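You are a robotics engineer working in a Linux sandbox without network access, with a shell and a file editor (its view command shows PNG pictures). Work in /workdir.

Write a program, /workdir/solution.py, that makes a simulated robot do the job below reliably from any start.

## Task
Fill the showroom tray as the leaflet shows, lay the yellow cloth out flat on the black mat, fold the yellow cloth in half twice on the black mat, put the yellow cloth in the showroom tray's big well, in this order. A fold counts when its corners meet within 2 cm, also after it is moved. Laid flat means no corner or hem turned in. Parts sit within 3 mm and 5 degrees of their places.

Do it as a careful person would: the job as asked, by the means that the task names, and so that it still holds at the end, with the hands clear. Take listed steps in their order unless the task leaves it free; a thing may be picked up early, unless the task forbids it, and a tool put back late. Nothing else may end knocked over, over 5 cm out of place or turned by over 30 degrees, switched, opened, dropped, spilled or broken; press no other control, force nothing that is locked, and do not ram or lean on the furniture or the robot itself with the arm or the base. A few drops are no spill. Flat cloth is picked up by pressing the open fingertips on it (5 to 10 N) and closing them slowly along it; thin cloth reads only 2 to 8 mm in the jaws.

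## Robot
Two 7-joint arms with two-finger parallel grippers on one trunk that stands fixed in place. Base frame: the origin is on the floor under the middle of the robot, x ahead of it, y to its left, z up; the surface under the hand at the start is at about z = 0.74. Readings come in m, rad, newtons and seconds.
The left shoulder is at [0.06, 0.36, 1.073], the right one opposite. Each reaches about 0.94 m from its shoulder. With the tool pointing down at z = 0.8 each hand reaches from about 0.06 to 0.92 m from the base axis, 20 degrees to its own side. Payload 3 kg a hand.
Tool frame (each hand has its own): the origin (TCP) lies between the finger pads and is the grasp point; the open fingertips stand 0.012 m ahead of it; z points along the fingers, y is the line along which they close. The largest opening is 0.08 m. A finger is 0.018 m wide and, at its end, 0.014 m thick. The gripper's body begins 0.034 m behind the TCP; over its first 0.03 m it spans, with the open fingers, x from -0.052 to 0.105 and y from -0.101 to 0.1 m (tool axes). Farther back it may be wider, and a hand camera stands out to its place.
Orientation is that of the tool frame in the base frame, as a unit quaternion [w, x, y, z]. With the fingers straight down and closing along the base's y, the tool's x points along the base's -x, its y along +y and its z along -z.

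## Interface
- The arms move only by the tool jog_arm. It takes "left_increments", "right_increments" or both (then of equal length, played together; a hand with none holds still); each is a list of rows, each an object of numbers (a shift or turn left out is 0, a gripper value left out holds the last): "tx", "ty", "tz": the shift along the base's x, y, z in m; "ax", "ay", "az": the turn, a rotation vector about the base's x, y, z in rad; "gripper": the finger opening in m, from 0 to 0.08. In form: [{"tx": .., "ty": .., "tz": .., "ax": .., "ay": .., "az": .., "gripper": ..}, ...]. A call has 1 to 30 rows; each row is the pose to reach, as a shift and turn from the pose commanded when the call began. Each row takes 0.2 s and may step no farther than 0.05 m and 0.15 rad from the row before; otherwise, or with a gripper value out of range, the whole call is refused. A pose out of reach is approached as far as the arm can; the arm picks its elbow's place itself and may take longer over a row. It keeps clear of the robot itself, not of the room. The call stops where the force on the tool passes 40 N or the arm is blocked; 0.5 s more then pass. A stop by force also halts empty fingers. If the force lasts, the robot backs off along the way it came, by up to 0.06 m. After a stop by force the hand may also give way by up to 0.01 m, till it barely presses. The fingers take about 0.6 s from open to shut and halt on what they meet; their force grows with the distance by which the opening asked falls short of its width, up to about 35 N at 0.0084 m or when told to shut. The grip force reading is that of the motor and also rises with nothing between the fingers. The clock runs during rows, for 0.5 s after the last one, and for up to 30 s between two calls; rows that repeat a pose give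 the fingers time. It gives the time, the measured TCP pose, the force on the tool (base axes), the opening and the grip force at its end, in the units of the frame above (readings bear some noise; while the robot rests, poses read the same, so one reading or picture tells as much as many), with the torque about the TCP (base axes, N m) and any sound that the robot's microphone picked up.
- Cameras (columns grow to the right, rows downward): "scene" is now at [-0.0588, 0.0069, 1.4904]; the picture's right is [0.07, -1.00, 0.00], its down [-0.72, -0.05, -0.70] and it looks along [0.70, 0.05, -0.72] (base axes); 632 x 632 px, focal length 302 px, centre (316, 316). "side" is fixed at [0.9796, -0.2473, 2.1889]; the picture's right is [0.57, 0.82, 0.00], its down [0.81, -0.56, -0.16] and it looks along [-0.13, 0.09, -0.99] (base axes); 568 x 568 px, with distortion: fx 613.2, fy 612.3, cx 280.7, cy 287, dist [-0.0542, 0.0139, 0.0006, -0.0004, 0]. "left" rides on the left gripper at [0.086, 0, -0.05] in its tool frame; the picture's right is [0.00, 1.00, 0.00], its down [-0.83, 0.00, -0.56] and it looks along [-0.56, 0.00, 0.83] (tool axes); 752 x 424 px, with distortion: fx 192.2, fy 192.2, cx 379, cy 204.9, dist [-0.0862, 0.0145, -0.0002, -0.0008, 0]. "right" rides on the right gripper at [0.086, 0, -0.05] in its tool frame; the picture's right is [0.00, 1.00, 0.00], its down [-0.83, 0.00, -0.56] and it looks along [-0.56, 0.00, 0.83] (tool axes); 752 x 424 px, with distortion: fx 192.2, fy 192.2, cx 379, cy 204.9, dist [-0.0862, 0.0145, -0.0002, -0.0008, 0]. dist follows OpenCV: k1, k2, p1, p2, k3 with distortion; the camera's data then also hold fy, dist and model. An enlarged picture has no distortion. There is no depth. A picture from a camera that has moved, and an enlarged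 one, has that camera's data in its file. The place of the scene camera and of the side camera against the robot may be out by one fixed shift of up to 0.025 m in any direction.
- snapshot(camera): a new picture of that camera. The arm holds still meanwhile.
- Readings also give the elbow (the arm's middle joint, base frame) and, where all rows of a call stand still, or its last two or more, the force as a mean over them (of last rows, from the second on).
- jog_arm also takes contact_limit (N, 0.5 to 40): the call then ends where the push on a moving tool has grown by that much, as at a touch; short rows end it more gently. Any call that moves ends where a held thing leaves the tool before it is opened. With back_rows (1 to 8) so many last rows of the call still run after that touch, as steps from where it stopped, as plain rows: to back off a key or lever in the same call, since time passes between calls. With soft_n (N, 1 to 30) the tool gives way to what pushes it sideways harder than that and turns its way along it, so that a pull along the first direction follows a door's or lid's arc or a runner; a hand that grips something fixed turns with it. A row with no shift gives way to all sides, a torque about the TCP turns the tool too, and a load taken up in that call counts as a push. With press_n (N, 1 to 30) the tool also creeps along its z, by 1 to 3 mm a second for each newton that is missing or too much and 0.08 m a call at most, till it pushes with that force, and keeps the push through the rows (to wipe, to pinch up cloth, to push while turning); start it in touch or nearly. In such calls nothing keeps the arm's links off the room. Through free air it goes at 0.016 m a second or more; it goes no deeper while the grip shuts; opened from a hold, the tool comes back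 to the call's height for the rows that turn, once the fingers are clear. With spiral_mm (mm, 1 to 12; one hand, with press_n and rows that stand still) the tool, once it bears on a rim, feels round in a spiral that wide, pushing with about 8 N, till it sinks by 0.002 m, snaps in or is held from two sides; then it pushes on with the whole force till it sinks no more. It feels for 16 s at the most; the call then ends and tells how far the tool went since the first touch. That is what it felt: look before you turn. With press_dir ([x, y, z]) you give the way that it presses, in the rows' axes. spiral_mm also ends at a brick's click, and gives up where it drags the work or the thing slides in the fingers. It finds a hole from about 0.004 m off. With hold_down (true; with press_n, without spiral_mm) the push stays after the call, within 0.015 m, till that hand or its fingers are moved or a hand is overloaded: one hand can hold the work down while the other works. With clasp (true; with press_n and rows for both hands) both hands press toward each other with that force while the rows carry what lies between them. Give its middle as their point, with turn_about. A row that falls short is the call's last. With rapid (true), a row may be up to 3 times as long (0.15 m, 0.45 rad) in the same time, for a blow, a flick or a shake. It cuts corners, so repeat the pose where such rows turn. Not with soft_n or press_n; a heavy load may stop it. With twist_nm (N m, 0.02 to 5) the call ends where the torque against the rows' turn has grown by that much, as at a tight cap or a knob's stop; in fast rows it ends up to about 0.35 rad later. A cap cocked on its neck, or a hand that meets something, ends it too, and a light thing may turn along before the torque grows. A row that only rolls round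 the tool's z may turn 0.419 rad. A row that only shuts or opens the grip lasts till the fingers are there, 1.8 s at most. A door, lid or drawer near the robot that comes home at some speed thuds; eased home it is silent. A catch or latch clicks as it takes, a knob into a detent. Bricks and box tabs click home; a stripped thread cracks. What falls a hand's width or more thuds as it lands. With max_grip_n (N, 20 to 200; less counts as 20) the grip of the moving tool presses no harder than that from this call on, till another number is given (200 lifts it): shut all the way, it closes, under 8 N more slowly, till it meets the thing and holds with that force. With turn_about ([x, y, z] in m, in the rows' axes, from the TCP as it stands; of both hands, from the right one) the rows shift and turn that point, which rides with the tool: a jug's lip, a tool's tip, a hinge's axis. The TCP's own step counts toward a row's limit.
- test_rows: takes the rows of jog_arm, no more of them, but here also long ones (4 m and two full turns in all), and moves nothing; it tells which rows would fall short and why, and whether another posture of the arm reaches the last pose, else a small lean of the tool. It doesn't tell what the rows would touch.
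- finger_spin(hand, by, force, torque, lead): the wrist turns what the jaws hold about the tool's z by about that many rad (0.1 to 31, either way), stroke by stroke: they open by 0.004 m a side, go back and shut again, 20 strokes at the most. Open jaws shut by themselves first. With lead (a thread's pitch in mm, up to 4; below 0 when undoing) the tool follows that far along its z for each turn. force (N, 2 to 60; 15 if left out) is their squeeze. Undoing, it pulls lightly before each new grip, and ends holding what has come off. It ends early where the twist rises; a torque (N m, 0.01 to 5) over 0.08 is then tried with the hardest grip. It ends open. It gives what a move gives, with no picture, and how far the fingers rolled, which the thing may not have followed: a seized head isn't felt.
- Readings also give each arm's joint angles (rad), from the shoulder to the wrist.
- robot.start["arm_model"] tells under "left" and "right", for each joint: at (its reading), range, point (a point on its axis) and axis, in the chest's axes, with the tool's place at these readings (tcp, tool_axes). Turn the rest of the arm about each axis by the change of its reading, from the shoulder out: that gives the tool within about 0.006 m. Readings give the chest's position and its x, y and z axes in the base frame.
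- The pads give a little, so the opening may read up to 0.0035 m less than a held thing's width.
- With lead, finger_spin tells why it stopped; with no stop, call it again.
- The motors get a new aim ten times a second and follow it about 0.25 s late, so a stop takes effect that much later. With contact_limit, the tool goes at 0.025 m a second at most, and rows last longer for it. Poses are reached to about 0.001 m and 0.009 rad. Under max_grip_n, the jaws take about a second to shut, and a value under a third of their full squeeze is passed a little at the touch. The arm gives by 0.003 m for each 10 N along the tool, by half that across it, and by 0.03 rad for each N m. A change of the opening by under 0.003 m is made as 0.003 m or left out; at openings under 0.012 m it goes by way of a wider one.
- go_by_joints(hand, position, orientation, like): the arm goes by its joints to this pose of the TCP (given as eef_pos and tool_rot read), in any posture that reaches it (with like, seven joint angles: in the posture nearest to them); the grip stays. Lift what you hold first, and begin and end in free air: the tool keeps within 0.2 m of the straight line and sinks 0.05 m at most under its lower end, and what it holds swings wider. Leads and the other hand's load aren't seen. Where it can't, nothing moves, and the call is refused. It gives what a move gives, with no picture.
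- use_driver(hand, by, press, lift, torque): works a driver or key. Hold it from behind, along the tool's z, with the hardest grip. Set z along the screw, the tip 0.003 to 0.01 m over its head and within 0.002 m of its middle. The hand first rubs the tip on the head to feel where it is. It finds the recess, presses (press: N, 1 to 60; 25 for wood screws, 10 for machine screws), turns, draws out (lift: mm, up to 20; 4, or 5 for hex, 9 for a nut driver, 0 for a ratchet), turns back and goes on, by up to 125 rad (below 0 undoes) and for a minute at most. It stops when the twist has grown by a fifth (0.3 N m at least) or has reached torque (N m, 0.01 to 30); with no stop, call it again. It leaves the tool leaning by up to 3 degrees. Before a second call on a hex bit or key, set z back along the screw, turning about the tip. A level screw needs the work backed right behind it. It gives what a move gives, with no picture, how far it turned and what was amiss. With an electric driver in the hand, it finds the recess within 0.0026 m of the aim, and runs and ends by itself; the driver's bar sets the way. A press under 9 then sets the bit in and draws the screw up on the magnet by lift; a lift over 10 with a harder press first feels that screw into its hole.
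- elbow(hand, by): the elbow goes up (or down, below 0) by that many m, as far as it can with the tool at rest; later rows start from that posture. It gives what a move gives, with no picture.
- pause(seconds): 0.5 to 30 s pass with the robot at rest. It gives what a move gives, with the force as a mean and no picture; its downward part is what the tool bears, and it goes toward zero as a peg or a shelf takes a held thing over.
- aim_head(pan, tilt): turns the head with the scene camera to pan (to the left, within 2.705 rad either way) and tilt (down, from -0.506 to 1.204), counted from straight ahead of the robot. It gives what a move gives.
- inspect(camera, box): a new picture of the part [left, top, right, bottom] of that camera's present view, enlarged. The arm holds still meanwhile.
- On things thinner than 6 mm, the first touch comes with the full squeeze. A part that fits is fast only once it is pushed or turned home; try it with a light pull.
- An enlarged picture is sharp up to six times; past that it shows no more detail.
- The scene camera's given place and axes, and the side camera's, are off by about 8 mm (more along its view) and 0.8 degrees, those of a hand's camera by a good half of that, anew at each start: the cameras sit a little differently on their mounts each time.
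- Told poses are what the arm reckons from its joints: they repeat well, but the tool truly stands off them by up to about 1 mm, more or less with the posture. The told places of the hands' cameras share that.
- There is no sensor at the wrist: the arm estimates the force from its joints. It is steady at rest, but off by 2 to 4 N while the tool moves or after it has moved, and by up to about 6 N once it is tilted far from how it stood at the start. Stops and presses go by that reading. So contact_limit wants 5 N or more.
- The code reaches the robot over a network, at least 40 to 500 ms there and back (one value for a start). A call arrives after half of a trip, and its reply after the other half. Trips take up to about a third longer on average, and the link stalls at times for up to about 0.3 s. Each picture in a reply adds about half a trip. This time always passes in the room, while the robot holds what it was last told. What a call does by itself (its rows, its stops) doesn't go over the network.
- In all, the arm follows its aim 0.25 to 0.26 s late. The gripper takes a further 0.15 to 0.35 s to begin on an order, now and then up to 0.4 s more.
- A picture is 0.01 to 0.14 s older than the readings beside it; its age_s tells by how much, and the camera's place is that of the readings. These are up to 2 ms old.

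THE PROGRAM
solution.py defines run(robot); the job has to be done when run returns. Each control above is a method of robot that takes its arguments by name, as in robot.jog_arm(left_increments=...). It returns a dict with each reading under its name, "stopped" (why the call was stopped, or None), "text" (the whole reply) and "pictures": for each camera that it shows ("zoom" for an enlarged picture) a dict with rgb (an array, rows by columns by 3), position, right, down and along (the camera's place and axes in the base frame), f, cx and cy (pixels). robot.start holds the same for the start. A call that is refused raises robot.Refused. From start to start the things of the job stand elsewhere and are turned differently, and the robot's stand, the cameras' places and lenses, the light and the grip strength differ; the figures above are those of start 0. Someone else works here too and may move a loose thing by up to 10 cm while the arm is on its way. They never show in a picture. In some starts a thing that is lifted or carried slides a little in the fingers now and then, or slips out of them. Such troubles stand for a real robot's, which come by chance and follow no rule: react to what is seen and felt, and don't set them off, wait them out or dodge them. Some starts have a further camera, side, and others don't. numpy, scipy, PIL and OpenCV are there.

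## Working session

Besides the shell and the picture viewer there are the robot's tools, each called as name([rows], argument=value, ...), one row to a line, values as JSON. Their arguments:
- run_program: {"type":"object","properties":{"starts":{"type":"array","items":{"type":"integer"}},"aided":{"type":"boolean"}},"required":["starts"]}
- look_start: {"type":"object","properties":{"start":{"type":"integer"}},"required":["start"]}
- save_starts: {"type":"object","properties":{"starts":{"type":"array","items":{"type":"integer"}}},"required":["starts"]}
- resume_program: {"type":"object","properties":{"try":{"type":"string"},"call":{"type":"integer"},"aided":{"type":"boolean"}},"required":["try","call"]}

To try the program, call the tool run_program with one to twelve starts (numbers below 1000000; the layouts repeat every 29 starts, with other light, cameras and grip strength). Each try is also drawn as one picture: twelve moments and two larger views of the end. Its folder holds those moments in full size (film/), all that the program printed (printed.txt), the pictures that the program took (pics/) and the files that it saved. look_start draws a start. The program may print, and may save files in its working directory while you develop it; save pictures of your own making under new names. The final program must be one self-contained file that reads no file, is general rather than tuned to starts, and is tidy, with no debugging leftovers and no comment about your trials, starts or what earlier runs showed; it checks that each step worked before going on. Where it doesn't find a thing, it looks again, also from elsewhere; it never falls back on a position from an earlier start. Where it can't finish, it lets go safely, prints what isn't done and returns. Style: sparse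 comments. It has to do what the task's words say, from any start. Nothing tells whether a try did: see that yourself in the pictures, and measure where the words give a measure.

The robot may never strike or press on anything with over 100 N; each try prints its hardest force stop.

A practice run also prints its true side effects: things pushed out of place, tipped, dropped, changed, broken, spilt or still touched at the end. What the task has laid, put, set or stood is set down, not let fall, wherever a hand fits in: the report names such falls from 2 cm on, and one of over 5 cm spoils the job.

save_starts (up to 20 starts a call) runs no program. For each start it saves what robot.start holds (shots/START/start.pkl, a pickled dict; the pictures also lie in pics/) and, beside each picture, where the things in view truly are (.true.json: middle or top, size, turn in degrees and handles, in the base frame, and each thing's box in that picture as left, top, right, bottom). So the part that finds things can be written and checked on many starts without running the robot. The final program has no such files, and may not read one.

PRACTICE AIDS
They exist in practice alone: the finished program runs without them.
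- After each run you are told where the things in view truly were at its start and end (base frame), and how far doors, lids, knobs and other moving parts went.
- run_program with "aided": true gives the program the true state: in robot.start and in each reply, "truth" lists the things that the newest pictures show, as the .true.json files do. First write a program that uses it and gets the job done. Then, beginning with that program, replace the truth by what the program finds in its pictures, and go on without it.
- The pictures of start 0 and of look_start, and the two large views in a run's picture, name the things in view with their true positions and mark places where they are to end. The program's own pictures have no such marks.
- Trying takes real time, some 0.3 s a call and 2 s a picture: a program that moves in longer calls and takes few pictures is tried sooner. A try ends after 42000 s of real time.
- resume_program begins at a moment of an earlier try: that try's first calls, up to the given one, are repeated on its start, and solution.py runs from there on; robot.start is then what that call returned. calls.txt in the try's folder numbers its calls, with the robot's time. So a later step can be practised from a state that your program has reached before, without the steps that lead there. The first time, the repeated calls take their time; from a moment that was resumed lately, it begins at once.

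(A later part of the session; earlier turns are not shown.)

```bash
cd /workdir; for s in 116 122 123 132; do r=runs/048_start$s; echo "=== $s"; sed -n '/TRAY FILLED/,$p' $r/log.txt | grep -v 'as much as was asked\|^  File\|Traceback\| > spread\|pinched\|^    [a-z]' | cut -c1-150; done
```

```text
=== 116
639 TRAY FILLED
647 LOOK f0 28% at [763 246] sides [ 78 257  17 244] diag [242 263] dent 15 bulge 44 | open 0.25 gaps [ 80 149 101 151 228  74] top 0.806
647   pair 2.03 [0.7197 0.2238] [0.8128 0.1683] -1.0 [-0.103  -0.1944]
647  > move [-0.103 -0.194]
682 LOOK f0 66% at [696 153] sides [184 266 124 270] diag [320 294] dent 11 bulge 40 | open 0.61 gaps [103 183 129 273 230 273] top 0.781
682   pair 4.28 [0.6499 0.2724] [0.6157 0.0381] -1.0 [ 0. -0.]
725   taut 0.26 0.152 0.49
747 LOOK f0 64% at [743  48] sides [189 297 138 257] diag [298 342] dent 20 bulge 22 | open 0.6 gaps [ 58 258 167 267 215 324] top 0.765
747   pair 3.94 [0.7033 0.1768] [ 0.6608 -0.0404] -1.0 [-0. -0.]
770   taut 0.235 0.236 0.85
792 LOOK f0 81% at [606 205] sides [207 277 204 271] diag [339 346] dent 2 bulge 8 | open 0.76 gaps [219 269 216 274 344 352] top 0.748
792  > move [0.121 0.   ]
809 LOOK f0 104% at [697 206] sides [271 277 268 269] diag [380 387] dent 3 bulge 7 | open 0.97 gaps [267 267 272 274 380 384] top 0.75
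809  > fold_once
   [827.4] stopped in row 7 (left hand): the held thing left the tool; the commanded pose is now the measured one
852 LOOK f1 53% at [628 207] sides [136 278 135 276] diag [308 309] dent 7 bulge 8 | open 0.5 gaps [  5 274   2 276 275 275] top 0.757
852  > fold_again
871 LOOK f1 52% at [628 207] sides [136 273 135 275] diag [305 306] dent 8 bulge 5 | open 0.5 gaps [  5 274   3 269 271 272] top 0.757
910 LOOK f1 49% at [625 207] sides [130 269 125 251] diag [291 288] dent 4 bulge 12 | open 0.46 gaps [ 16 268  14 241 254 255] top 0.765
910   pair 4.1 [0.5855 0.317 ] [0.5763 0.1   ] -1.0 [ 0. -0.]
942   taut 0.241 0.152 0.56
964 LOOK f0 65% at [731  35] sides [164 280 169 269] diag [322 320] dent 2 bulge 9 | open 0.61 gaps [ 69 274  56 275 291 272] top 0.759
964   pair 4.25 [0.6739 0.1519] [ 0.6765 -0.0872] -1.0 [ 0. -0.]
990   taut 0.236 0.248 0.91
1013 LOOK f0 81% at [607 206] sides [207 276 205 268] diag [342 340] dent 0 bulge 7 | open 0.78 gaps [220 267 216 273 347 347] top 0.747
1013  > move [0.12 0.  ]
1032 LOOK f0 104% at [698 207] sides [269 273 271 270] diag [383 383] dent 0 bulge 5 | open 0.98 gaps [270 268 269 273 383 381] top 0.748
1032  > fold_once
1073 LOOK f1 54% at [627 208] sides [133 281 137 278] diag [313 308] dent 3 bulge 7 | open 0.51 gaps [  6 274   3 276 278 272] top 0.753
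1073  > fold_again
1097 LOOK f1 53% at [626 208] sides [134 277 136 275] diag [309 306] dent 5 bulge 6 | open 0.5 gaps [  4 274   6 269 275 268] top 0.755
1141 LOOK f2 31% at [613 205] sides [141 142 126 155] diag [181 216] dent 13 bulge 32 | open 0.29 gaps [114  64  73  26  77 122] top 0.802
1141   pair 2.34 [0.6608 0.2464] [0.6665 0.1405] 1.0 [ 0. -0.]
1171   taut 0.084 0.256 0.57
1193 LOOK f0 66% at [674  14] sides [210 199 252 178] diag [307 286] dent 11 bulge 30 | open 0.62 gaps [225 120 199 170 272 237] top 0.768
1193   pair 2.64 [0.5809 0.0953] [ 0.5678 -0.0457] -1.0 [0. 0.]
1224   taut 0.129 0.288 0.74
1248 LOOK f0 83% at [689  17] sides [205 249 243 262] diag [352 327] dent 29 bulge 41 | open 0.78 gaps [209 240 189 263 312 328] top 0.771
1248   pair 3.97 [0.6079 0.133 ] [ 0.5839 -0.0916] -1.0 [0. 0.]
1277   taut 0.23 0.228 0.81
1300 LOOK f0 81% at [607 205] sides [208 273 215 259] diag [339 341] dent 2 bulge 11 | open 0.76 gaps [216 267 212 263 338 342] top 0.76
1300  > move [0.118 0.   ]
1317 LOOK f0 104% at [698 206] sides [273 273 267 269] diag [380 385] dent 1 bulge 6 | open 0.95 gaps [268 266 263 266 371 380] top 0.761
1317  > fold_once
1362 LOOK f1 51% at [630 207] sides [134 282 133 275] diag [310 308] dent 13 bulge 10 | open 0.49 gaps [  5 269  15 272 273 267] top 0.765
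1362  > fold_again
1380 LOOK f1 50% at [628 207] sides [136 279 133 274] diag [309 305] dent 13 bulge 5 | open 0.48 gaps [  9 264  16 271 271 263] top 0.765
1404 LOOK f1 50% at [628 207] sides [135 279 133 276] diag [310 307] dent 12 bulge 4 | open 0.48 gaps [  9 264  16 271 271 263] top 0.765
1404  > fold_again
1424 LOOK f1 50% at [629 207] sides [135 280 134 275] diag [310 307] dent 12 bulge 5 | open 0.48 gaps [  9 264  16 271 271 263] top 0.765
front 0.5082367979023893 mat [0.7282 0.2411 0.7427]
         ~~~~~~~~^^
    ~~~~^^^^^^^^^^^^^^^^^^^^^
                               ^^^^^^^^^^^^^^^^^^^^^^
<run_path>.Trouble: limit
=== 122
548 TRAY FILLED
555 LOOK f0 30% at [645 187] sides [ 56 269  48 254] diag [280 252] dent 12 bulge 58 | open 0.28 gaps [ 93 172 174 142 265  99] top 0.801
555   pair 2.29 [0.6031 0.2198] [0.6269 0.0791] -1.0 [ 0. -0.]
581   taut 0.141 0.248 0.64
605 LOOK f0 78% at [698  25] sides [216 262 238 190] diag [309 326] dent 11 bulge 38 | open 0.72 gaps [144 176 234 208 271 258] top 0.769
605   pair 2.85 [0.8037 0.1145] [ 0.7441 -0.1002] 1.0 [-0.  0.]
637   taut 0.234 0.22 0.73
660 LOOK f0 84% at [716  34] sides [224 264 238 267] diag [342 361] dent 16 bulge 14 | open 0.79 gaps [270 187 264 238 336 344] top 0.766
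660   pair 4.02 [0.6319 0.1568] [ 0.6332 -0.0746] -1.0 [ 0. -0.]
683   taut 0.234 0.24 0.84
707 LOOK f0 79% at [608 150] sides [205 273 207 261] diag [335 339] dent 4 bulge 9 | open 0.75 gaps [263 205 273 213 350 330] top 0.748
707  > move [0.121 0.   ]
726 LOOK f0 104% at [697 150] sides [271 273 265 268] diag [377 385] dent 3 bulge 9 | open 0.96 gaps [265 272 272 263 383 375] top 0.75
726  > fold_once
772 LOOK f1 54% at [628 158] sides [133 280 135 274] diag [310 306] dent 3 bulge 12 | open 0.5 gaps [273   4 273   4 277 269] top 0.75
772  > fold_again
791 LOOK f1 53% at [627 159] sides [138 276 137 271] diag [309 304] dent 5 bulge 5 | open 0.5 gaps [273   3 266  10 276 263] top 0.756
835 LOOK f2 28% at [627 198] sides [127 141 138 135] diag [183 198] dent 0 bulge 10 | open 0.26 gaps [23 12 18  6 22 18] top 0.769
835  > stow
881 LOOK f2 19% at [ 649 -362] sides [111  88 134 115] diag [143 172] dent 11 bulge 27 | open 0.17 gaps [24 47 36  8 42 22] top 0.793
881  > fetch
881   fetch right [ 0.7065 -0.37  ]
921 LOOK f0 37% at [613 125] sides [133 236  53 239] diag [268 234] dent 17 bulge 41 | open 0.35 gaps [236  16 234  11 240 230] top 0.781
921   pair 0.89 [0.6363 0.256 ] [0.582  0.0347] -1.0 [ 0. -0.]
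952   taut 0.273 0.088 0.28
979 LOOK f0 47% at [790  39] sides [104 260 105 256] diag [291 265] dent 3 bulge 74 | open 0.45 gaps [251 199 262   9 261 246] top 0.762
979   pair 3.0 [0.817  0.1723] [ 0.7206 -0.016 ] -1.0 [-0. -0.]
1010   taut 0.225 0.128 0.3
1031 LOOK f0 43% at [767  19] sides [123 252  41 262] diag [266 266] dent 8 bulge 93 | open 0.39 gaps [255 191 222  11 213 258] top 0.769
1031  > fetch
1031   fetch left [0.6746 0.0221]
1076 LOOK f0 30% at [668 111] sides [ 45 300  51 318] diag [320 305] dent 10 bulge 52 | open 0.28 gaps [ 80 224 141 175 303 102] top 0.774
1076   pair 0.49 [0.6377 0.2472] [0.7067 0.0386] 1.0 [ 0. -0.]
1105   taut 0.264 0.22 0.75
1132 LOOK f0 85% at [716  11] sides [186 284 260 269] diag [377 328] dent 10 bulge 7 | open 0.81 gaps [147 243 240 271 364 257] top 0.776
1132   pair 3.38 [0.606  0.0935] [ 0.6633 -0.1331] -1.0 [0. 0.]
1162   taut 0.232 0.224 0.8
1185 LOOK f0 78% at [602 167] sides [206 264 193 272] diag [343 324] dent 1 bulge 10 | open 0.76 gaps [210 262 214 268 347 332] top 0.752
1185  > move [0.133 0.   ]
1203 LOOK f0 103% at [697 164] sides [269 264 272 266] diag [385 372] dent 2 bulge 7 | open 0.96 gaps [265 264 275 267 384 373] top 0.753
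1203   pair 3.76 [0.5763 0.2657] [0.6    0.0317] -1.0 [ 0. -0.]
1232   taut 0.236 0.224 0.8
1253 LOOK f0 82% at [719  40] sides [216 276 217 276] diag [345 357] dent 6 bulge 7 | open 0.78 gaps [170 270 174 267 333 304] top 0.758
1253   pair 4.29 [0.6392 0.1645] [ 0.6364 -0.0759] -1.0 [ 0. -0.]
1280   taut 0.242 0.204 0.74
1304 LOOK f0 70% at [595 153] sides [179 275 179 271] diag [323 330] dent 3 bulge 7 | open 0.67 gaps [205 261 202 272 339 332] top 0.754
1304  > move [0.148 0.   ]
1321 LOOK f0 104% at [696 153] sides [273 273 269 267] diag [377 388] dent 3 bulge 7 | open 0.97 gaps [266 262 269 270 380 375] top 0.754
1321  > move [0.003 0.005]
1339 LOOK f0 105% at [702 158] sides [274 276 270 269] diag [378 392] dent 4 bulge 7 | open 0.98 gaps [266 266 268 272 382 376] top 0.754
1339  > fold_once
1378 LOOK f1 54% at [627 158] sides [137 280 139 278] diag [309 314] dent 3 bulge 6 | open 0.51 gaps [ 12 270   8 273 274 269] top 0.755
1378  > fold_again
1397 LOOK f1 54% at [626 159] sides [137 276 139 277] diag [306 312] dent 3 bulge 5 | open 0.5 gaps [ 11 270   9 266 271 265] top 0.755
front 0.5096962131386741 mat [0.7297 0.1905 0.7422]
         ~~~~~~~~^^
    ~~~~~~~~~~~~~~~^^^^^^^
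                                                                                                         ~~~~~^^^^^^^^^^^^^^^
    ~~~~^^^^^^^^^^^^^^^^^^^^^
                               ^^^^^^^^^^^^^^^^^^^^^^
<run_path>.Trouble: limit
=== 123
612 TRAY FILLED
620 LOOK f0 25% at [747 182] sides [ 66 203  69 232] diag [212 242] dent 21 bulge 41 | open 0.23 gaps [ 93 127  65 164 215  90] top 0.804
620   pair 1.36 [0.7789 0.2817] [0.7206 0.0925] -1.0 [-0. -0.]
651   taut 0.206 0.168 0.46
675 LOOK f0 51% at [797  23] sides [163 239 136 217] diag [298 243] dent 19 bulge 19 | open 0.48 gaps [107 219 105 188 278 164] top 0.781
675   pair 2.35 [0.7647 0.1056] [ 0.7213 -0.0702] -1.0 [-0.  0.]
705   taut 0.172 0.248 0.79
745 LOOK f0 76% at [759  41] sides [230 233 212 253] diag [314 342] dent 12 bulge 21 | open 0.7 gaps [187 227 203 257 320 299] top 0.769
745   pair 3.43 [0.6857 0.1577] [ 0.6747 -0.0582] -1.0 [ 0. -0.]
772   taut 0.226 0.228 0.71
797 LOOK f0 71% at [653 150] sides [211 249 189 243] diag [310 324] dent 2 bulge 10 | open 0.67 gaps [188 244 221 258 329 317] top 0.763
797  > move [0.126 0.   ]
816 LOOK f0 93% at [745 148] sides [276 255 250 244] diag [352 373] dent 12 bulge 19 | open 0.86 gaps [239 259 274 245 368 350] top 0.765
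816   pair 3.01 [0.6256 0.251 ] [0.6371 0.0416] -1.0 [ 0. -0.]
844   taut 0.208 0.228 0.74
880 LOOK f0 85% at [750  28] sides [245 246 237 265] diag [348 354] dent 6 bulge 11 | open 0.81 gaps [203 268 218 242 332 329] top 0.764
880   pair 4.04 [0.6557 0.1401] [ 0.6615 -0.0875] -1.0 [0. 0.]
907   taut 0.233 0.228 0.79
931 LOOK f0 79% at [653 164] sides [213 267 193 270] diag [342 331] dent 3 bulge 6 | open 0.75 gaps [208 268 219 268 350 334] top 0.754
931  > move [0.128 0.   ]
950 LOOK f0 104% at [749 164] sides [275 264 271 268] diag [382 379] dent 4 bulge 7 | open 0.97 gaps [267 265 274 265 380 377] top 0.755
950  > fold_once
   [981.7] stopped in row 3 (right hand): the held thing left the tool; the commanded pose is now the measured one
982   carry failed stopped in row 3 (right hand): the held thing left the tool; the commanded pose is now the measured one 0.0019 0.0
1011 LOOK f1 26% at [741 144] sides [201  46 166 146] diag [199 200] dent 28 bulge 21 | open 0.24 gaps [ 16 128  37 121 129 118] top 0.795
1011   pair 1.69 [0.7258 0.2122] [0.7581 0.0776] 1.0 [-0. -0.]
   [1029.7] stopped in row 7 (left hand): the held thing left the tool; the commanded pose is now the measured one
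1040   taut 0.178 0.08 0.16
1065 LOOK f0 29% at [836  40] sides [134 169 102 179] diag [187 229] dent 24 bulge 32 | open 0.25 gaps [ 29 180  62 129 175 141] top 0.782
1065   pair 0.76 [0.8736 0.1193] [ 0.7811 -0.0055] -1.0 [-0.0965 -0.0262]
1065  > move [-0.097 -0.026]
1084 LOOK f0 29% at [773  31] sides [ 28 209 135 204] diag [221 210] dent 8 bulge 34 | open 0.28 gaps [ 30 104  64  86  93 103] top 0.775
1084   pair 2.01 [0.7795 0.1043] [0.699  0.0404] -1.0 [-0. -0.]
1115   taut 0.088 0.216 0.35
1138 LOOK f0 37% at [757  49] sides [240 125 216  87] diag [230 270] dent 6 bulge 19 | open 0.35 gaps [ 36 214  68 117 179 153] top 0.775
1138  > fetch
1138   fetch left [0.6626 0.1035]
1184 LOOK f0 32% at [720  82] sides [ 63 317  45 317] diag [298 343] dent 14 bulge 45 | open 0.3 gaps [124 218 232 111 342  16] top 0.774
1184   pair 1.02 [0.7007 0.252 ] [ 0.7363 -0.0452] -1.0 [ 0. -0.]
1215   taut 0.351 0.12 0.31
1242 LOOK f0 44% at [830  71] sides [ 21 390   7 381] diag [380 391] dent 0 bulge 145 | open 0.4 gaps [217 244 244 240 386  24] top 0.768
1242   pair 2.09 [0.895  0.2335] [0.7518 0.0658] -1.0 [-0.1183 -0.1487]
1242  > move [-0.118 -0.149]
1242  > fetch
1242   fetch left [0.748  0.0711]
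1288 LOOK f0 46% at [720  86] sides [203 327  17 251] diag [250 338] dent 12 bulge 36 | open 0.42 gaps [199 127 245 251  82 342] top 0.774
1288   pair 2.42 [0.6976 0.2388] [0.6457 0.0323] -1.0 [ 0. -0.]
1321   taut 0.229 0.248 0.87
1347 LOOK f0 81% at [660 158] sides [211 272 208 265] diag [342 340] dent 3 bulge 7 | open 0.76 gaps [211 269 211 263 340 339] top 0.751
1347  > move [0.117 0.   ]
1366 LOOK f0 103% at [747 159] sides [272 272 270 265] diag [383 381] dent 3 bulge 10 | open 0.95 gaps [268 269 267 264 379 376] top 0.752
1366  > fold_once
1410 LOOK f1 54% at [678 158] sides [137 278 137 275] diag [311 305] dent 5 bulge 9 | open 0.5 gaps [ 11 268  11 273 274 266] top 0.761
1410  > fold_again
1431 LOOK f1 53% at [676 158] sides [137 277 137 272] diag [310 304] dent 6 bulge 7 | open 0.49 gaps [ 11 263  11 272 271 263] top 0.76
1453 LOOK f1 53% at [676 158] sides [136 277 140 271] diag [308 305] dent 7 bulge 6 | open 0.49 gaps [ 11 263  11 272 271 263] top 0.76
1453  > fold_again
1474 LOOK f1 53% at [676 158] sides [135 276 138 273] diag [309 305] dent 5 bulge 6 | open 0.49 gaps [ 11 263  11 272 271 263] top 0.76
1474  > fold_again
1497 LOOK f1 53% at [676 158] sides [136 276 137 274] diag [309 305] dent 5 bulge 6 | open 0.49 gaps [ 11 263  11 272 271 263] top 0.76
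front 0.5601276840614763 mat [0.7781 0.191  0.742 ]
         ~~~~~~~~^^
    ~~~~^^^^^^^^^^^^^^^^^^^^^
                               ^^^^^^^^^^^^^^^^^^^^^^
<run_path>.Trouble: limit
=== 132
619 TRAY FILLED
629 LOOK f0 27% at [784 137] sides [ 92 202  52 222] diag [211 233] dent 22 bulge 29 | open 0.22 gaps [ 89 117  34 173 206  84] top 0.804
629   pair 2.09 [0.8164 0.2327] [0.7263 0.0681] -1.0 [-0. -0.]
679   taut 0.204 0.252 0.82
706 LOOK f0 82% at [609 102] sides [177 268 250 270] diag [313 368] dent 2 bulge 15 | open 0.8 gaps [256 270 203 249 377 295] top 0.75
706  > move [0.109 0.   ]
726 LOOK f0 103% at [693  99] sides [268 269 264 258] diag [368 381] dent 0 bulge 9 | open 0.97 gaps [263 272 272 260 384 371] top 0.752
726   pair 4.3 [0.555  0.0284] [ 0.7768 -0.0407] -1.0 [0. 0.]
772   taut 0.233 0.224 0.78
796 LOOK f0 87% at [709  30] sides [206 278 250 270] diag [360 351] dent 8 bulge 9 | open 0.81 gaps [268 151 267 219 307 338] top 0.76
796   pair 4.14 [0.6068 0.1318] [ 0.6434 -0.1012] -1.0 [0. 0.]
826   taut 0.233 0.24 0.88
850 LOOK f0 81% at [612 106] sides [210 272 209 269] diag [339 346] dent 1 bulge 7 | open 0.78 gaps [266 228 273 217 352 348] top 0.747
850  > move [0.116 0.   ]
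870 LOOK f0 106% at [696 107] sides [275 275 271 268] diag [382 388] dent 0 bulge 7 | open 0.99 gaps [265 274 271 271 386 378] top 0.749
870  > fold_once
922 LOOK f1 55% at [626 109] sides [138 278 137 274] diag [308 309] dent 2 bulge 8 | open 0.52 gaps [275   4 273   6 279 269] top 0.75
922  > fold_again
944 LOOK f1 54% at [625 109] sides [138 276 137 274] diag [309 306] dent 3 bulge 5 | open 0.52 gaps [274   1 266   9 275 265] top 0.755
995 LOOK f2 27% at [626 199] sides [125 136 131 135] diag [181 191] dent 1 bulge 14 | open 0.24 gaps [5 8 5 3 5 5] top 0.768
995  > stow
1050 LOOK f2 19% at [ 640 -417] sides [127  83 133 109] diag [147 174] dent 0 bulge 9 | open 0.19 gaps [ 2  7 19 12  9 14] top 0.782
1050  > fetch
1050   fetch right [ 0.6926 -0.4432]
1093 LOOK f0 47% at [593  87] sides [ 77 338  15 306] diag [311 337] dent 0 bulge 88 | open 0.44 gaps [138 142 221 206  29 327] top 0.769
1093  > move [0.161 0.   ]
1114 LOOK f0 62% at [688  77] sides [264 267  54 303] diag [344 270] dent 5 bulge 18 | open 0.58 gaps [149 266 266 208 158 342] top 0.775
1114   pair 2.37 [0.6921 0.2241] [ 0.5954 -0.056 ] -1.0 [ 0. -0.]
1144   taut 0.352 0.14 0.37
1178 LOOK f0 48% at [776 109] sides [237 299  41 228] diag [242 318] dent 13 bulge 15 | open 0.42 gaps [214 200 225 223  15 311] top 0.773
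1178   pair 2.89 [0.8277 0.234 ] [0.6836 0.0931] -1.0 [-0. -0.]
1207   taut 0.207 0.224 0.63
1232 LOOK f0 80% at [715  42] sides [240 233 215 270] diag [324 352] dent 7 bulge 10 | open 0.74 gaps [209 273 174 226 328 297] top 0.769
1232   pair 4.47 [0.648  0.1709] [ 0.6183 -0.0609] -1.0 [ 0. -0.]
1261   taut 0.24 0.228 0.8
1287 LOOK f0 77% at [606 102] sides [186 273 203 269] diag [331 336] dent 3 bulge 11 | open 0.75 gaps [201 262 214 271 345 331] top 0.752
1287  > move [0.124 0.   ]
1309 LOOK f0 103% at [691  99] sides [264 273 265 265] diag [373 381] dent 6 bulge 16 | open 0.95 gaps [269 263 261 269 381 370] top 0.753
1309  > move [0.006 0.01 ]
1330 LOOK f0 104% at [696 106] sides [264 275 262 272] diag [375 383] dent 6 bulge 13 | open 0.97 gaps [266 270 259 271 382 372] top 0.753
1330  > fold_once
1381 LOOK f1 54% at [626 108] sides [137 277 136 278] diag [309 310] dent 2 bulge 8 | open 0.52 gaps [  4 272   8 272 274 270] top 0.753
1381  > fold_again
1403 LOOK f1 54% at [625 108] sides [138 276 136 273] diag [306 308] dent 3 bulge 6 | open 0.52 gaps [  5 272  11 265 271 266] top 0.754
1453 LOOK f2 27% at [621 197] sides [136 134 137 129] diag [183 196] dent 3 bulge 12 | open 0.25 gaps [25 10 15 32 30 10] top 0.762
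1453  > stow
1509 LOOK f2 18% at [ 631 -433] sides [100 131 113 118] diag [146 179] dent 14 bulge 12 | open 0.18 gaps [11 15 19 36 25 29] top 0.79
1509  > fetch
1509   fetch right [ 0.6619 -0.3912]
1560 LOOK f0 49% at [654 119] sides [141 251  91 256] diag [270 285] dent 0 bulge 29 | open 0.45 gaps [ 29 214   7 213 206 221] top 0.769
front 0.5095362710160346 mat [0.7275 0.1414 0.7417]
         ~~~~~~~~^^
    ~~~~^^^^^^^^^^^^^^^^^^^^^
                               ^^^^^^^^^^^^^^^^^^^^^^
<run_path>.Trouble: limit
```

View /workdir/runs/048_start116/sheet.png

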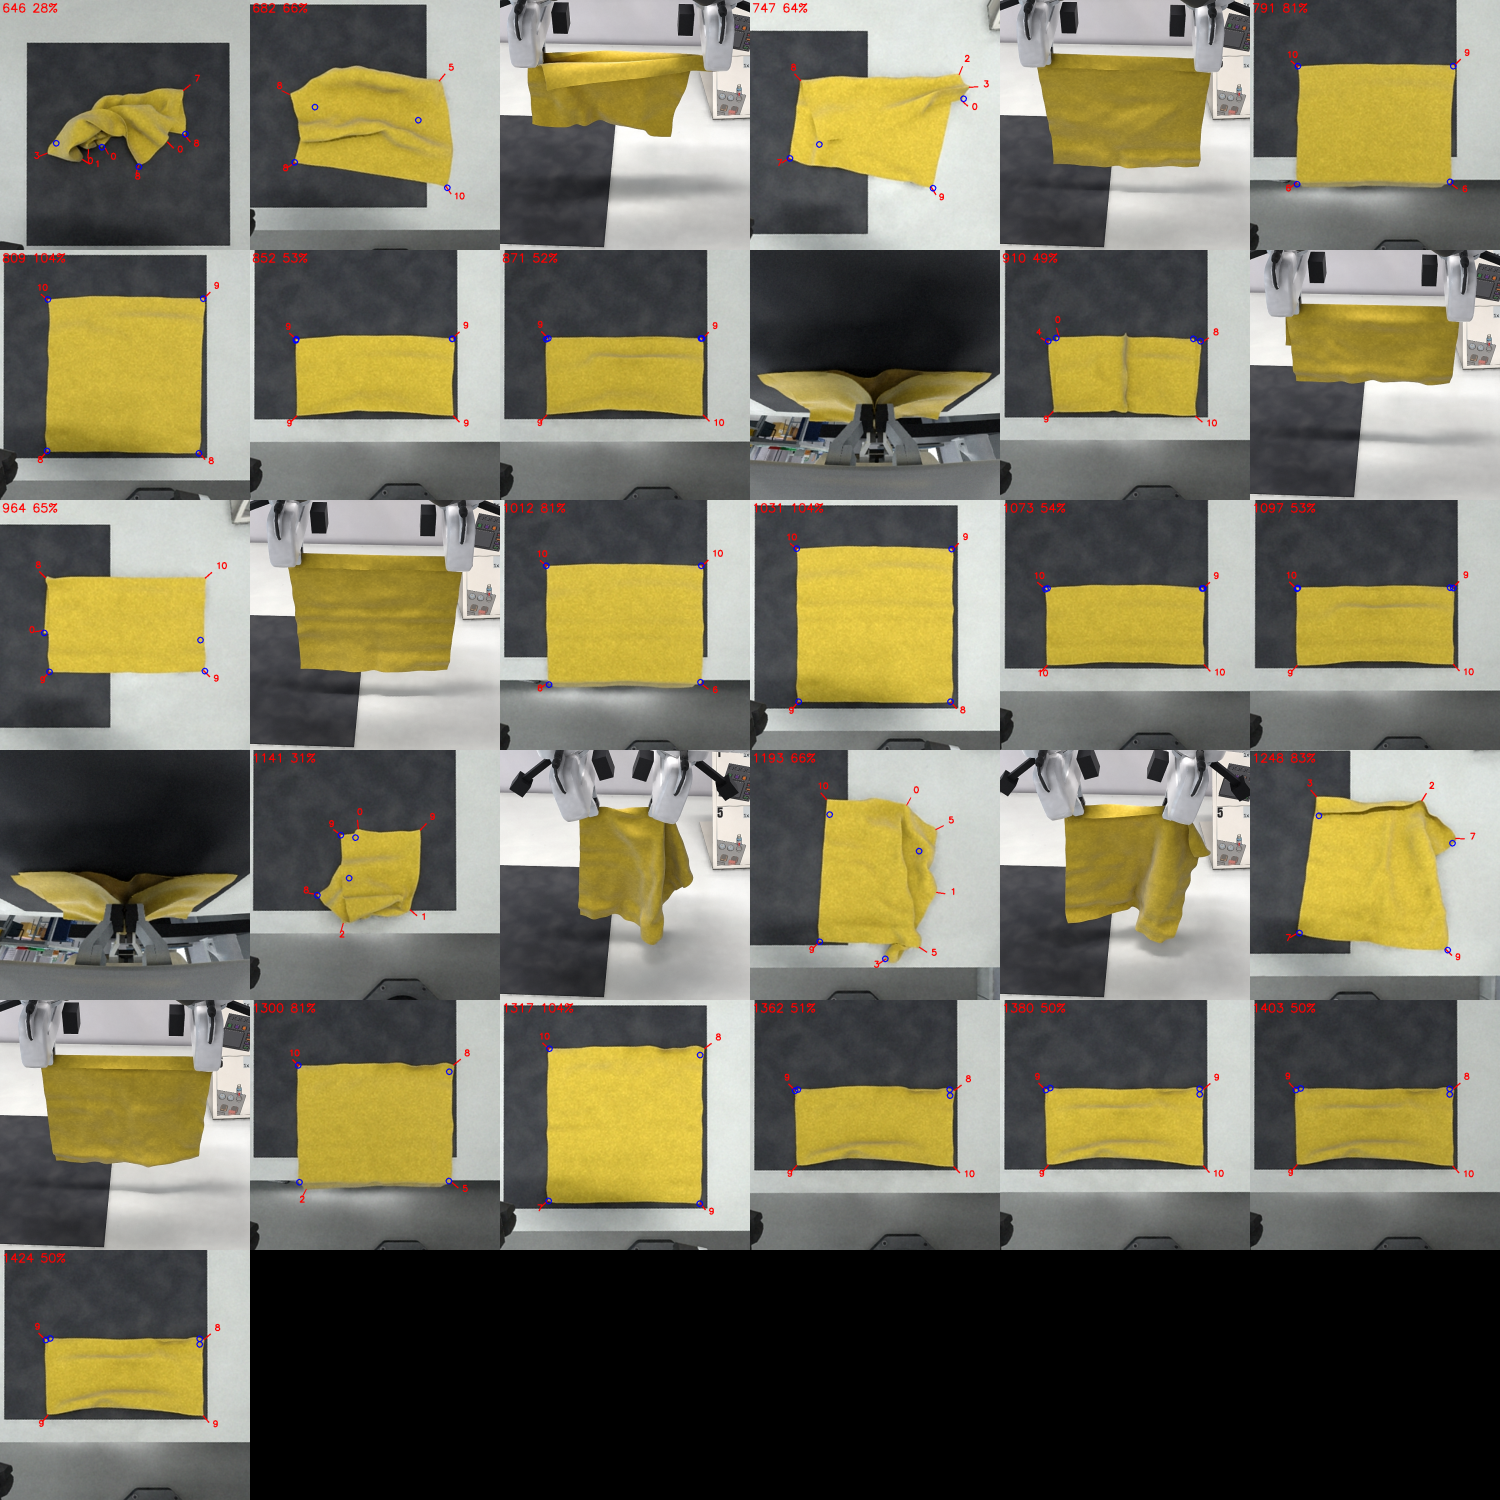

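```bash
cd /workdir; for s in 118 119 125 131 141; do r=runs/048_start$s; echo "=== $s"; sed -n '/TRAY FILLED/,/^front/p' $r/log.txt | grep -v 'as much as was asked\| > spread\|pinched\|  pair ' | sed 's/ | open/ o/; s/sides //; s/diag //; s/LOOK //' | cut -c1-130; done
```

```text
=== 118
708 TRAY FILLED
716 f0 33% at [776 233] [201  95 168 124] [254 164] dent 20 bulge 29 o 0.28 gaps [ 92 126 154  99 214  87] top 0.806
716  > move [-0.009 -0.069]
746 f0 33% at [762 184] [ 78 274  28 253] [245 289] dent 14 bulge 67 o 0.3 gaps [ 96 168 134 167 261 108] top 0.798
778   taut 0.134 0.216 0.49
798 f0 54% at [755  39] [208 178 236 140] [253 290] dent 3 bulge 33 o 0.5 gaps [156 107 185 204 239 206] top 0.772
825   taut 0.092 0.236 0.48
850 f0 59% at [717  -3] [245 150 244 178] [328 256] dent 21 bulge 32 o 0.56 gaps [168 151 177 220 314 148] top 0.771
877   taut 0.196 0.236 0.83
898 f0 86% at [747  33] [225 273 236 268] [349 362] dent 5 bulge 4 o 0.81 gaps [270 191 248 203 327 324] top 0.763
924   taut 0.24 0.244 0.88
944 f0 80% at [661 205] [209 270 206 266] [336 342] dent 2 bulge 6 o 0.77 gaps [266 222 268 217 348 343] top 0.748
944  > move [0.116 0.   ]
958 f0 103% at [745 202] [272 268 270 264] [376 383] dent 1 bulge 7 o 0.97 gaps [263 271 268 270 381 377] top 0.749
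958  > fold_once
994 f1 54% at [677 204] [138 279 135 272] [307 308] dent 6 bulge 9 o 0.51 gaps [274   5 270   6 276 268] top 0.751
994  > fold_again
1012 f1 53% at [676 205] [137 276 136 272] [307 305] dent 5 bulge 7 o 0.51 gaps [274   5 265   9 274 265] top 0.752
    under 0.91 [264  21 225  20 244 245]
1043 f1 49% at [674 206] [127 263 130 250] [288 285] dent 8 bulge 16 o 0.47 gaps [265  17 237  15 251 251] top 0.765
1073   taut 0.243 0.16 0.58
1096 f0 65% at [792  33] [164 281 168 271] [319 325] dent 2 bulge 8 o 0.6 gaps [273  68 271  63 284 275] top 0.757
1119   taut 0.234 0.236 0.87
1140 f0 80% at [661 205] [208 273 207 267] [338 343] dent 1 bulge 6 o 0.77 gaps [266 222 271 214 347 345] top 0.748
1140  > move [0.114 0.   ]
1155 f0 104% at [744 206] [274 273 269 267] [380 386] dent 1 bulge 6 o 0.98 gaps [268 272 270 270 384 380] top 0.748
1155  > fold_once
1195 f1 54% at [676 205] [137 281 133 275] [308 310] dent 2 bulge 9 o 0.51 gaps [274   5 271   4 275 270] top 0.749
1195  > fold_again
1212 f1 53% at [675 205] [138 276 136 274] [308 307] dent 3 bulge 6 o 0.51 gaps [274   5 266   7 273 267] top 0.753
   [1226.8] stopped in row 7 (left hand): the held thing left the tool; the commanded pose is now the measured one
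    under 0.00 [232   7 216  10 226 222]
1249 f2 28% at [675 198] [128 140 135 137] [185 197] dent 2 bulge 13 o 0.26 gaps [13 15 21  4 24 11] top 0.767
1277   taut 0.084 0.132 0.25
1299 f0 31% at [788   9] [140 156 109 144] [208 179] dent 13 bulge 44 o 0.29 gaps [ 92  55 134  19 144  86] top 0.77
1328   taut 0.311 0.156 0.44
1346 f0 50% at [822  59] [ 23 360  31 359] [366 355] dent 2 bulge 145 o 0.48 gaps [229 232 215 219 360  24] top 0.761
1346  > fetch
1346   fetch right [ 0.8743 -0.0961]
   [1375.5] right hand out of reach, approached as far as the arm can: row 2 (row 2: the arm is stretched; short by 0.005 m and 0.
1376   carry failed None 0.0079
1400 f0 24% at [696   0] [ 80 206  55 157] [194 189] dent 23 bulge 55 o 0.24 gaps [142  50  69  98 153  47] top 0.793
1422   taut 0.174 0.092 0.2
1444 f0 25% at [842   7] [ 74 245  19 284] [287 247] dent 0 bulge 29 o 0.24 gaps [210  43 106 144 249  67] top 0.782
1444  > move [-0.069  0.011]
1458 f0 27% at [791  21] [ 19 291  58 254] [287 260] dent 3 bulge 45 o 0.27 gaps [217  36 116 146 251  82] top 0.779
1483   taut 0.199 0.228 0.62
1502 f0 75% at [765  62] [186 275 219 223] [272 358] dent 37 bulge 49 o 0.71 gaps [191 217 213 216 358 217] top 0.765
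front 0.5595403789386646 mat [0.7765 0.2406 0.7422]
=== 119
598 TRAY FILLED
605 f0 28% at [727 123] [ 45 205  73 244] [207 254] dent 4 bulge 53 o 0.25 gaps [ 89 130 169  79 219  67] top 0.799
635   taut 0.17 0.224 0.5
659 f0 61% at [783  35] [224 230 210 149] [233 329] dent 2 bulge 24 o 0.55 gaps [165 163 225 170 302 193] top 0.773
683   taut 0.073 0.244 0.51
707 f0 50% at [725  11] [256 127 241 132] [305 253] dent 38 bulge 44 o 0.48 gaps [134 150 125 215 284 107] top 0.797
742   taut 0.227 0.176 0.41
769 f0 51% at [809  23] [ 40 259 233 265] [288 268] dent 11 bulge 27 o 0.45 gaps [210  86 235 199 145 237] top 0.782
807   taut 0.316 0.12 0.36
828 f0 48% at [827  72] [ 30 336  49 325] [335 330] dent 5 bulge 122 o 0.44 gaps [216 187 170 189 322  43] top 0.772
828  > move [-0.062 -0.079]
847 f0 65% at [784  26] [234 295  85 269] [279 349] dent 9 bulge 31 o 0.61 gaps [248 221 201 140 326 130] top 0.768
883   taut 0.239 0.208 0.76
906 f0 70% at [645 102] [194 265 165 266] [320 320] dent 0 bulge 7 o 0.67 gaps [257 214 265 184 320 332] top 0.755
906  > move [0.146 0.   ]
925 f0 103% at [747 104] [274 266 261 265] [371 383] dent 3 bulge 11 o 0.95 gaps [261 272 268 261 383 368] top 0.753
950   taut 0.239 0.236 0.84
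975 f0 93% at [758  26] [244 273 245 271] [368 364] dent 4 bulge 10 o 0.87 gaps [265 218 271 215 352 337] top 0.753
1001   taut 0.238 0.232 0.84
1023 f0 81% at [661 110] [203 277 209 270] [346 339] dent 2 bulge 7 o 0.76 gaps [271 217 266 222 352 342] top 0.751
1023  > move [0.117 0.   ]
1041 f0 105% at [744 109] [267 278 276 268] [390 380] dent 0 bulge 6 o 0.97 gaps [270 270 265 274 388 376] top 0.751
1041  > fold_once
1085 f1 55% at [678 110] [136 281 141 273] [314 305] dent 4 bulge 7 o 0.51 gaps [271   8 274   9 279 266] top 0.751
1085  > fold_again
1104 f1 54% at [677 109] [138 278 141 270] [308 306] dent 5 bulge 6 o 0.5 gaps [265  11 274   7 276 263] top 0.757
    under 0.00 [206  15 223   9 221 208]
1161 f2 28% at [681 196] [128 135 135 141] [185 195] dent 1 bulge 10 o 0.26 gaps [20 13  6 22 19 17] top 0.763
1161  > stow
1222 f2 24% at [ 686 -430] [127 146 113 111] [168 181] dent 13 bulge 23 o 0.24 gaps [44 52 15 19 17 62] top 0.788
1222  > fetch
1222   fetch right [ 0.7191 -0.3711]
   [1262.4] right hand out of reach, approached as far as the arm can: row 3 (row 3: the arm is stretched; short by 0.013 m and 0.
1262   carry failed None 0.0031
1290 f0 24% at [705  10] [129 136 119  91] [161 172] dent 4 bulge 34 o 0.22 gaps [164  11 144  29 167 143] top 0.786
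1350 f0 21% at [668 -38] [ 97 145  91 138] [190 147] dent 8 bulge 23 o 0.22 gaps [127  76 111  50 150  77] top 0.809
1380   taut 0.205 0.068 0.15
1412 f0 26% at [847  35] [113 239  22 224] [224 249] dent 5 bulge 32 o 0.22 gaps [201  33 157  54 207 148] top 0.779
1412  > fetch
1412   fetch left [ 0.7989 -0.0225]
1450 f0 35% at [697 142] [111 249  87 244] [254 277] dent 14 bulge 15 o 0.32 gaps [230  28 203  25 227 206] top 0.779
1474   taut 0.225 0.164 0.3
1498 f0 39% at [816  48] [ 84 198 184 249] [267 235] dent 22 bulge 26 o 0.36 gaps [199 130 219  56 201 184] top 0.778
1498  > move [-0.04  -0.003]
1526 f0 42% at [788  45] [263  83 196 189] [250 263] dent 19 bulge 29 o 0.39 gaps [197 138 233  58 228 169] top 0.776
1526  > move [-0.04   0.002]
1553 f0 44% at [755  46] [268  90 201 192] [271 262] dent 18 bulge 26 o 0.41 gaps [205 138 239  49 253 170] top 0.773
front 0.5587667184043251 mat [0.7788 0.1413 0.7423]
=== 125
528 TRAY FILLED
536 f0 31% at [720 224] [ 51 259  10 255] [255 260] dent 2 bulge 58 o 0.28 gaps [ 92 143 170 102 234  59] top 0.803
569   taut 0.283 0.156 0.48
590 f0 66% at [760  53] [283 106 259 248] [370 248] dent 8 bulge 31 o 0.62 gaps [257 253 228 171 373 110] top 0.764
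651 f0 61% at [766  53] [220 360  80 199] [269 330] dent 12 bulge 32 o 0.59 gaps [266 224 227 171 375 111] top 0.762
712 f0 64% at [747  41] [232 277 118 255] [252 364] dent 9 bulge 19 o 0.61 gaps [258 226 222 157 367 122] top 0.761
736   taut 0.236 0.236 0.82
758 f0 79% at [610 202] [209 264 205 266] [328 345] dent 0 bulge 6 o 0.75 gaps [267 218 266 212 349 336] top 0.75
758  > move [0.122 0.   ]
774 f0 102% at [699 202] [274 264 264 270] [372 386] dent 1 bulge 7 o 0.96 gaps [268 275 265 263 387 371] top 0.75
798   taut 0.239 0.24 0.85
820 f0 92% at [699  28] [246 276 242 269] [371 360] dent 6 bulge 7 o 0.88 gaps [270 220 270 218 356 339] top 0.752
844   taut 0.234 0.236 0.86
864 f0 80% at [609 210] [208 275 205 267] [344 337] dent 1 bulge 6 o 0.76 gaps [274 221 266 216 352 342] top 0.748
864  > move [0.122 0.   ]
882 f0 104% at [699 209] [274 272 272 268] [386 381] dent 0 bulge 5 o 0.98 gaps [271 274 268 272 386 381] top 0.748
882  > fold_once
926 f1 54% at [629 208] [135 280 136 273] [308 308] dent 3 bulge 9 o 0.51 gaps [274   4 275   3 278 271] top 0.751
926  > fold_again
944 f1 53% at [628 208] [136 275 138 271] [304 307] dent 4 bulge 6 o 0.51 gaps [266   8 275   1 274 267] top 0.756
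   [962.4] stopped in row 7 (left hand): the held thing left the tool; the commanded pose is now the measured one
    under 0.00 [220   6 229   5 226 223]
993 f2 27% at [630 197] [122 137 138 140] [183 197] dent 0 bulge 10 o 0.26 gaps [22 21  5  5  2 24] top 0.767
993  > stow
1034 f2 22% at [ 631 -336] [131 136 117 108] [167 180] dent 12 bulge 9 o 0.21 gaps [32 19 12 12 20 28] top 0.793
1034  > fetch
1034   fetch right [ 0.6699 -0.2893]
1082 f0 44% at [651 126] [156 223  92 233] [275 239] dent 10 bulge 37 o 0.42 gaps [191  97 201  82 235 194] top 0.782
1114   taut 0.155 0.136 0.37
1151 f0 41% at [771  70] [ 80 269 126 225] [244 284] dent 14 bulge 30 o 0.37 gaps [223  80 195 114 284 159] top 0.773
1184   taut 0.266 0.068 0.21
1205 f0 41% at [779  40] [ 61 328  23 304] [307 329] dent 3 bulge 102 o 0.39 gaps [245 117 245 156 328 132] top 0.772
1205  > fetch
1205   fetch right [ 0.8063 -0.106 ]
1252 f0 39% at [636 145] [ 29 294  71 261] [285 276] dent 9 bulge 80 o 0.37 gaps [187 109 219  89 295 118] top 0.778
   [1269.5] stopped in row 4 (left hand): the held thing left the tool; the commanded pose is now the measured one
1285   taut 0.35 0.164 0.5
1305 f0 59% at [757  68] [245 378  35 244] [272 370] dent 1 bulge 26 o 0.55 gaps [252 187 252 250 379  69] top 0.76
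1336   taut 0.226 0.22 0.74
1358 f0 76% at [603 231] [197 259 196 262] [343 308] dent 0 bulge 11 o 0.73 gaps [223 247 219 248 360 301] top 0.753
1358  > move [0.132 0.   ]
1374 f0 101% at [701 230] [261 256 267 265] [390 351] dent 3 bulge 12 o 0.95 gaps [260 249 263 255 387 338] top 0.753
1406   taut 0.352 0.156 0.46
1425 f0 52% at [760  77] [  8 387  65 349] [388 349] dent 4 bulge 150 o 0.5 gaps [269 263 256 249 395  26] top 0.756
1452   taut 0.23 0.252 0.73
1474 f0 78% at [612 207] [223 236 210 245] [298 347] dent 10 bulge 28 o 0.74 gaps [232 178 253 236 359 267] top 0.763
front 0.5081550358600705 mat [0.7302 0.2407 0.7424]
=== 131
512 TRAY FILLED
520 f0 31% at [718 339] [ 37 222  89 236] [227 245] dent 6 bulge 41 o 0.27 gaps [ 93 133 179  64 224  72] top 0.796
520  > move [-0.012 -0.099]
551 f0 35% at [695 270] [ 49 247  92 274] [246 289] dent 19 bulge 56 o 0.33 gaps [ 96 203 168 156 294 106] top 0.795
580   taut 0.152 0.212 0.54
600 f0 61% at [717  41] [189 205 238 203] [286 303] dent 21 bulge 20 o 0.59 gaps [150 157 209 217 271 236] top 0.763
600  > move [ 0.04  -0.001]
615 f0 64% at [743  39] [217 207 243 200] [293 320] dent 25 bulge 14 o 0.63 gaps [148 191 216 223 299 242] top 0.761
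648   taut 0.145 0.24 0.6
677 f0 66% at [706  17] [232 205 225 208] [315 301] dent 8 bulge 6 o 0.63 gaps [143 221 154 202 265 252] top 0.763
704   taut 0.152 0.24 0.69
724 f0 80% at [701  22] [228 213 239 254] [340 318] dent 5 bulge 25 o 0.76 gaps [255 190 178 212 257 322] top 0.765
750   taut 0.235 0.232 0.82
772 f0 80% at [607 304] [207 273 207 268] [338 343] dent 0 bulge 7 o 0.76 gaps [267 216 272 217 350 342] top 0.748
772  > move [0.121 0.   ]
789 f0 103% at [698 305] [271 272 270 267] [378 386] dent 1 bulge 9 o 0.97 gaps [265 270 272 270 385 377] top 0.75
789  > fold_once
789  > move [-0.024  0.002]
813 f0 103% at [674 308] [264 271 268 266] [373 383] dent 1 bulge 10 o 0.96 gaps [269 264 270 271 385 374] top 0.753
813  > fold_once
861 f1 54% at [628 303] [136 281 136 272] [308 309] dent 6 bulge 9 o 0.5 gaps [275   6 275   6 281 269] top 0.751
861  > fold_again
879 f1 53% at [627 304] [137 279 138 271] [309 306] dent 5 bulge 7 o 0.5 gaps [275   4 269  10 279 265] top 0.755
    under 0.00 [232   5 220   7 227 225]
922 f2 27% at [632 236] [130 135 139 131] [183 194] dent 0 bulge 9 o 0.25 gaps [ 5 12 14  5 15  4] top 0.763
922  > stow
969 f2 21% at [ 641 -230] [133 103 123 112] [161 172] dent 12 bulge 15 o 0.21 gaps [ 4 21 12  9 19  9] top 0.785
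969  > fetch
969   fetch left [ 0.5913 -0.2652]
973 f0 21% at [ 641 -230] [135 102 124 111] [161 172] dent 13 bulge 13 o 0.21 gaps [ 4 21 12  9 19  9] top 0.785
973  > fetch
973   fetch left [ 0.5929 -0.1853]
977 f0 21% at [ 640 -230] [133 102 124 111] [161 173] dent 13 bulge 14 o 0.21 gaps [ 4 21 12  9 19  9] top 0.785
977  > fetch
977   fetch right [ 0.679  -0.1994]
1032 f0 32% at [638 177] [116 217  99 158] [186 239] dent 18 bulge 46 o 0.31 gaps [ 29 188 214   5 216  27] top 0.772
1071   taut 0.145 0.12 0.2
1090 f0 28% at [771  87] [132 144 148 171] [258 144] dent 28 bulge 37 o 0.26 gaps [ 44 167 178  24 200  22] top 0.774
1132   taut 0.211 0.156 0.47
1151 f0 54% at [756  60] [150 260 116 266] [269 317] dent 11 bulge 31 o 0.51 gaps [224 133 265  94 182 318] top 0.773
   [1169.4] stopped in row 7 (right hand): the held thing left the tool; the commanded pose is now the measured one
1177   taut 0.234 0.228 0.8
1197 f0 78% at [606 303] [196 269 207 264] [333 335] dent 3 bulge 17 o 0.73 gaps [254 198 268 216 339 326] top 0.753
1197  > move [0.125 0.   ]
1214 f0 101% at [697 301] [255 269 270 268] [375 376] dent 2 bulge 15 o 0.95 gaps [259 243 266 272 375 359] top 0.753
1248   taut 0.235 0.236 0.85
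1268 f0 90% at [699  33] [232 270 251 272] [361 364] dent 9 bulge 14 o 0.87 gaps [266 211 267 220 352 333] top 0.753
1299   taut 0.235 0.244 0.89
1320 f0 80% at [607 302] [209 276 206 267] [339 345] dent 1 bulge 6 o 0.76 gaps [257 217 271 219 347 338] top 0.752
front 0.5074626393186533 mat [0.7295 0.34   0.7423]
=== 141
611 TRAY FILLED
620 f0 30% at [780 175] [ 69 197  87 231] [193 257] dent 5 bulge 41 o 0.26 gaps [ 85 133 137 109 217  50] top 0.806
620  > move [-0.114 -0.112]
652 f0 50% at [703  94] [157 261  72 243] [278 268] dent 11 bulge 56 o 0.45 gaps [ 71 205 183 224 256 209] top 0.788
678   taut 0.251 0.164 0.4
698 f0 51% at [767  34] [221 280  14 264] [269 287] dent 2 bulge 33 o 0.46 gaps [ 21 208 192 247 223 232] top 0.773
734   taut 0.17 0.232 0.48
763 f0 46% at [ 744 -243] [171 248 101 222] [287 249] dent 36 bulge 23 o 0.43 gaps [112 255 189 132 196 240] top 0.793
763  > fetch
763   fetch right [ 0.8321 -0.3026]
806 f0 42% at [611  90] [104 264  71 314] [330 269] dent 37 bulge 81 o 0.4 gaps [125 209 143 183 324  73] top 0.77
836   taut 0.114 0.152 0.28
859 f0 37% at [757  50] [201 183 176  73] [225 215] dent 33 bulge 41 o 0.35 gaps [142 168 103  16  98 157] top 0.771
   [881.6] stopped in row 7 (right hand): the held thing left the tool; the commanded pose is now the measured one
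891   taut 0.188 0.184 0.4
917 f0 46% at [763  39] [253  43 227 242] [277 243] dent 16 bulge 23 o 0.42 gaps [235 211 219   9 225 237] top 0.777
917  > fetch
917   fetch left [0.6553 0.0602]
961 f0 42% at [672  85] [ 78 314  46 307] [295 336] dent 15 bulge 64 o 0.38 gaps [200 165 162 178 334  43] top 0.771
995   taut 0.157 0.172 0.47
1021 f0 60% at [738  57] [175 243 165 235] [276 310] dent 33 bulge 23 o 0.55 gaps [145 236 165 182 299 211] top 0.773
1045   taut 0.241 0.24 0.82
1067 f0 78% at [606 102] [213 257 186 268] [316 342] dent 1 bulge 16 o 0.75 gaps [216 270 190 239 347 300] top 0.754
1067  > move [0.12 0.  ]
1084 f0 99% at [694  99] [277 270 221 268] [344 385] dent 2 bulge 37 o 0.93 gaps [271 267 232 239 384 324] top 0.764
1108   taut 0.239 0.236 0.83
1129 f0 91% at [702  25] [243 274 220 272] [369 346] dent 3 bulge 21 o 0.88 gaps [219 263 189 241 347 299] top 0.764
1164   taut 0.234 0.22 0.79
1186 f0 78% at [603 119] [205 272 188 269] [344 325] dent 0 bulge 15 o 0.75 gaps [222 269 218 258 356 330] top 0.748
1186  > move [0.127 0.   ]
1203 f0 103% at [697 117] [269 271 241 276] [388 359] dent 1 bulge 18 o 0.96 gaps [270 267 241 258 387 344] top 0.76
1226   taut 0.351 0.156 0.46
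1246 f0 54% at [765  78] [ 12 392   4 393] [392 393] dent 3 bulge 167 o 0.52 gaps [256 259 239 261 394  24] top 0.761
1268   taut 0.212 0.232 0.75
1290 f0 76% at [605  82] [207 263 208 244] [322 333] dent 2 bulge 15 o 0.74 gaps [265 210 237 235 349 321] top 0.761
1290  > move [0.119 0.   ]
1307 f0 98% at [691  74] [264 264 257 256] [349 386] dent 7 bulge 13 o 0.92 gaps [268 257 244 265 389 341] top 0.763
1332   taut 0.224 0.236 0.82
1354 f0 94% at [701  28] [242 264 250 266] [348 374] dent 8 bulge 17 o 0.88 gaps [265 232 245 245 373 323] top 0.766
1377   taut 0.233 0.228 0.81
1400 f0 77% at [603  92] [185 270 206 272] [329 339] dent 1 bulge 13 o 0.74 gaps [270 220 247 214 352 323] top 0.751
1400  > move [0.129 0.   ]
1417 f0 103% at [698  94] [244 270 271 277] [366 385] dent 4 bulge 23 o 0.97 gaps [269 271 250 245 380 351] top 0.756
1440   taut 0.225 0.236 0.86
1462 f0 94% at [697  28] [238 282 254 263] [350 382] dent 8 bulge 14 o 0.88 gaps [268 227 249 218 365 316] top 0.767
1495   taut 0.246 0.216 0.8
1516 f0 94% at [717  40] [241 280 238 264] [340 383] dent 2 bulge 15 o 0.87 gaps [266 215 251 214 364 304] top 0.766
front 0.5092877387806991 mat [0.7273 0.1416 0.7425]
```

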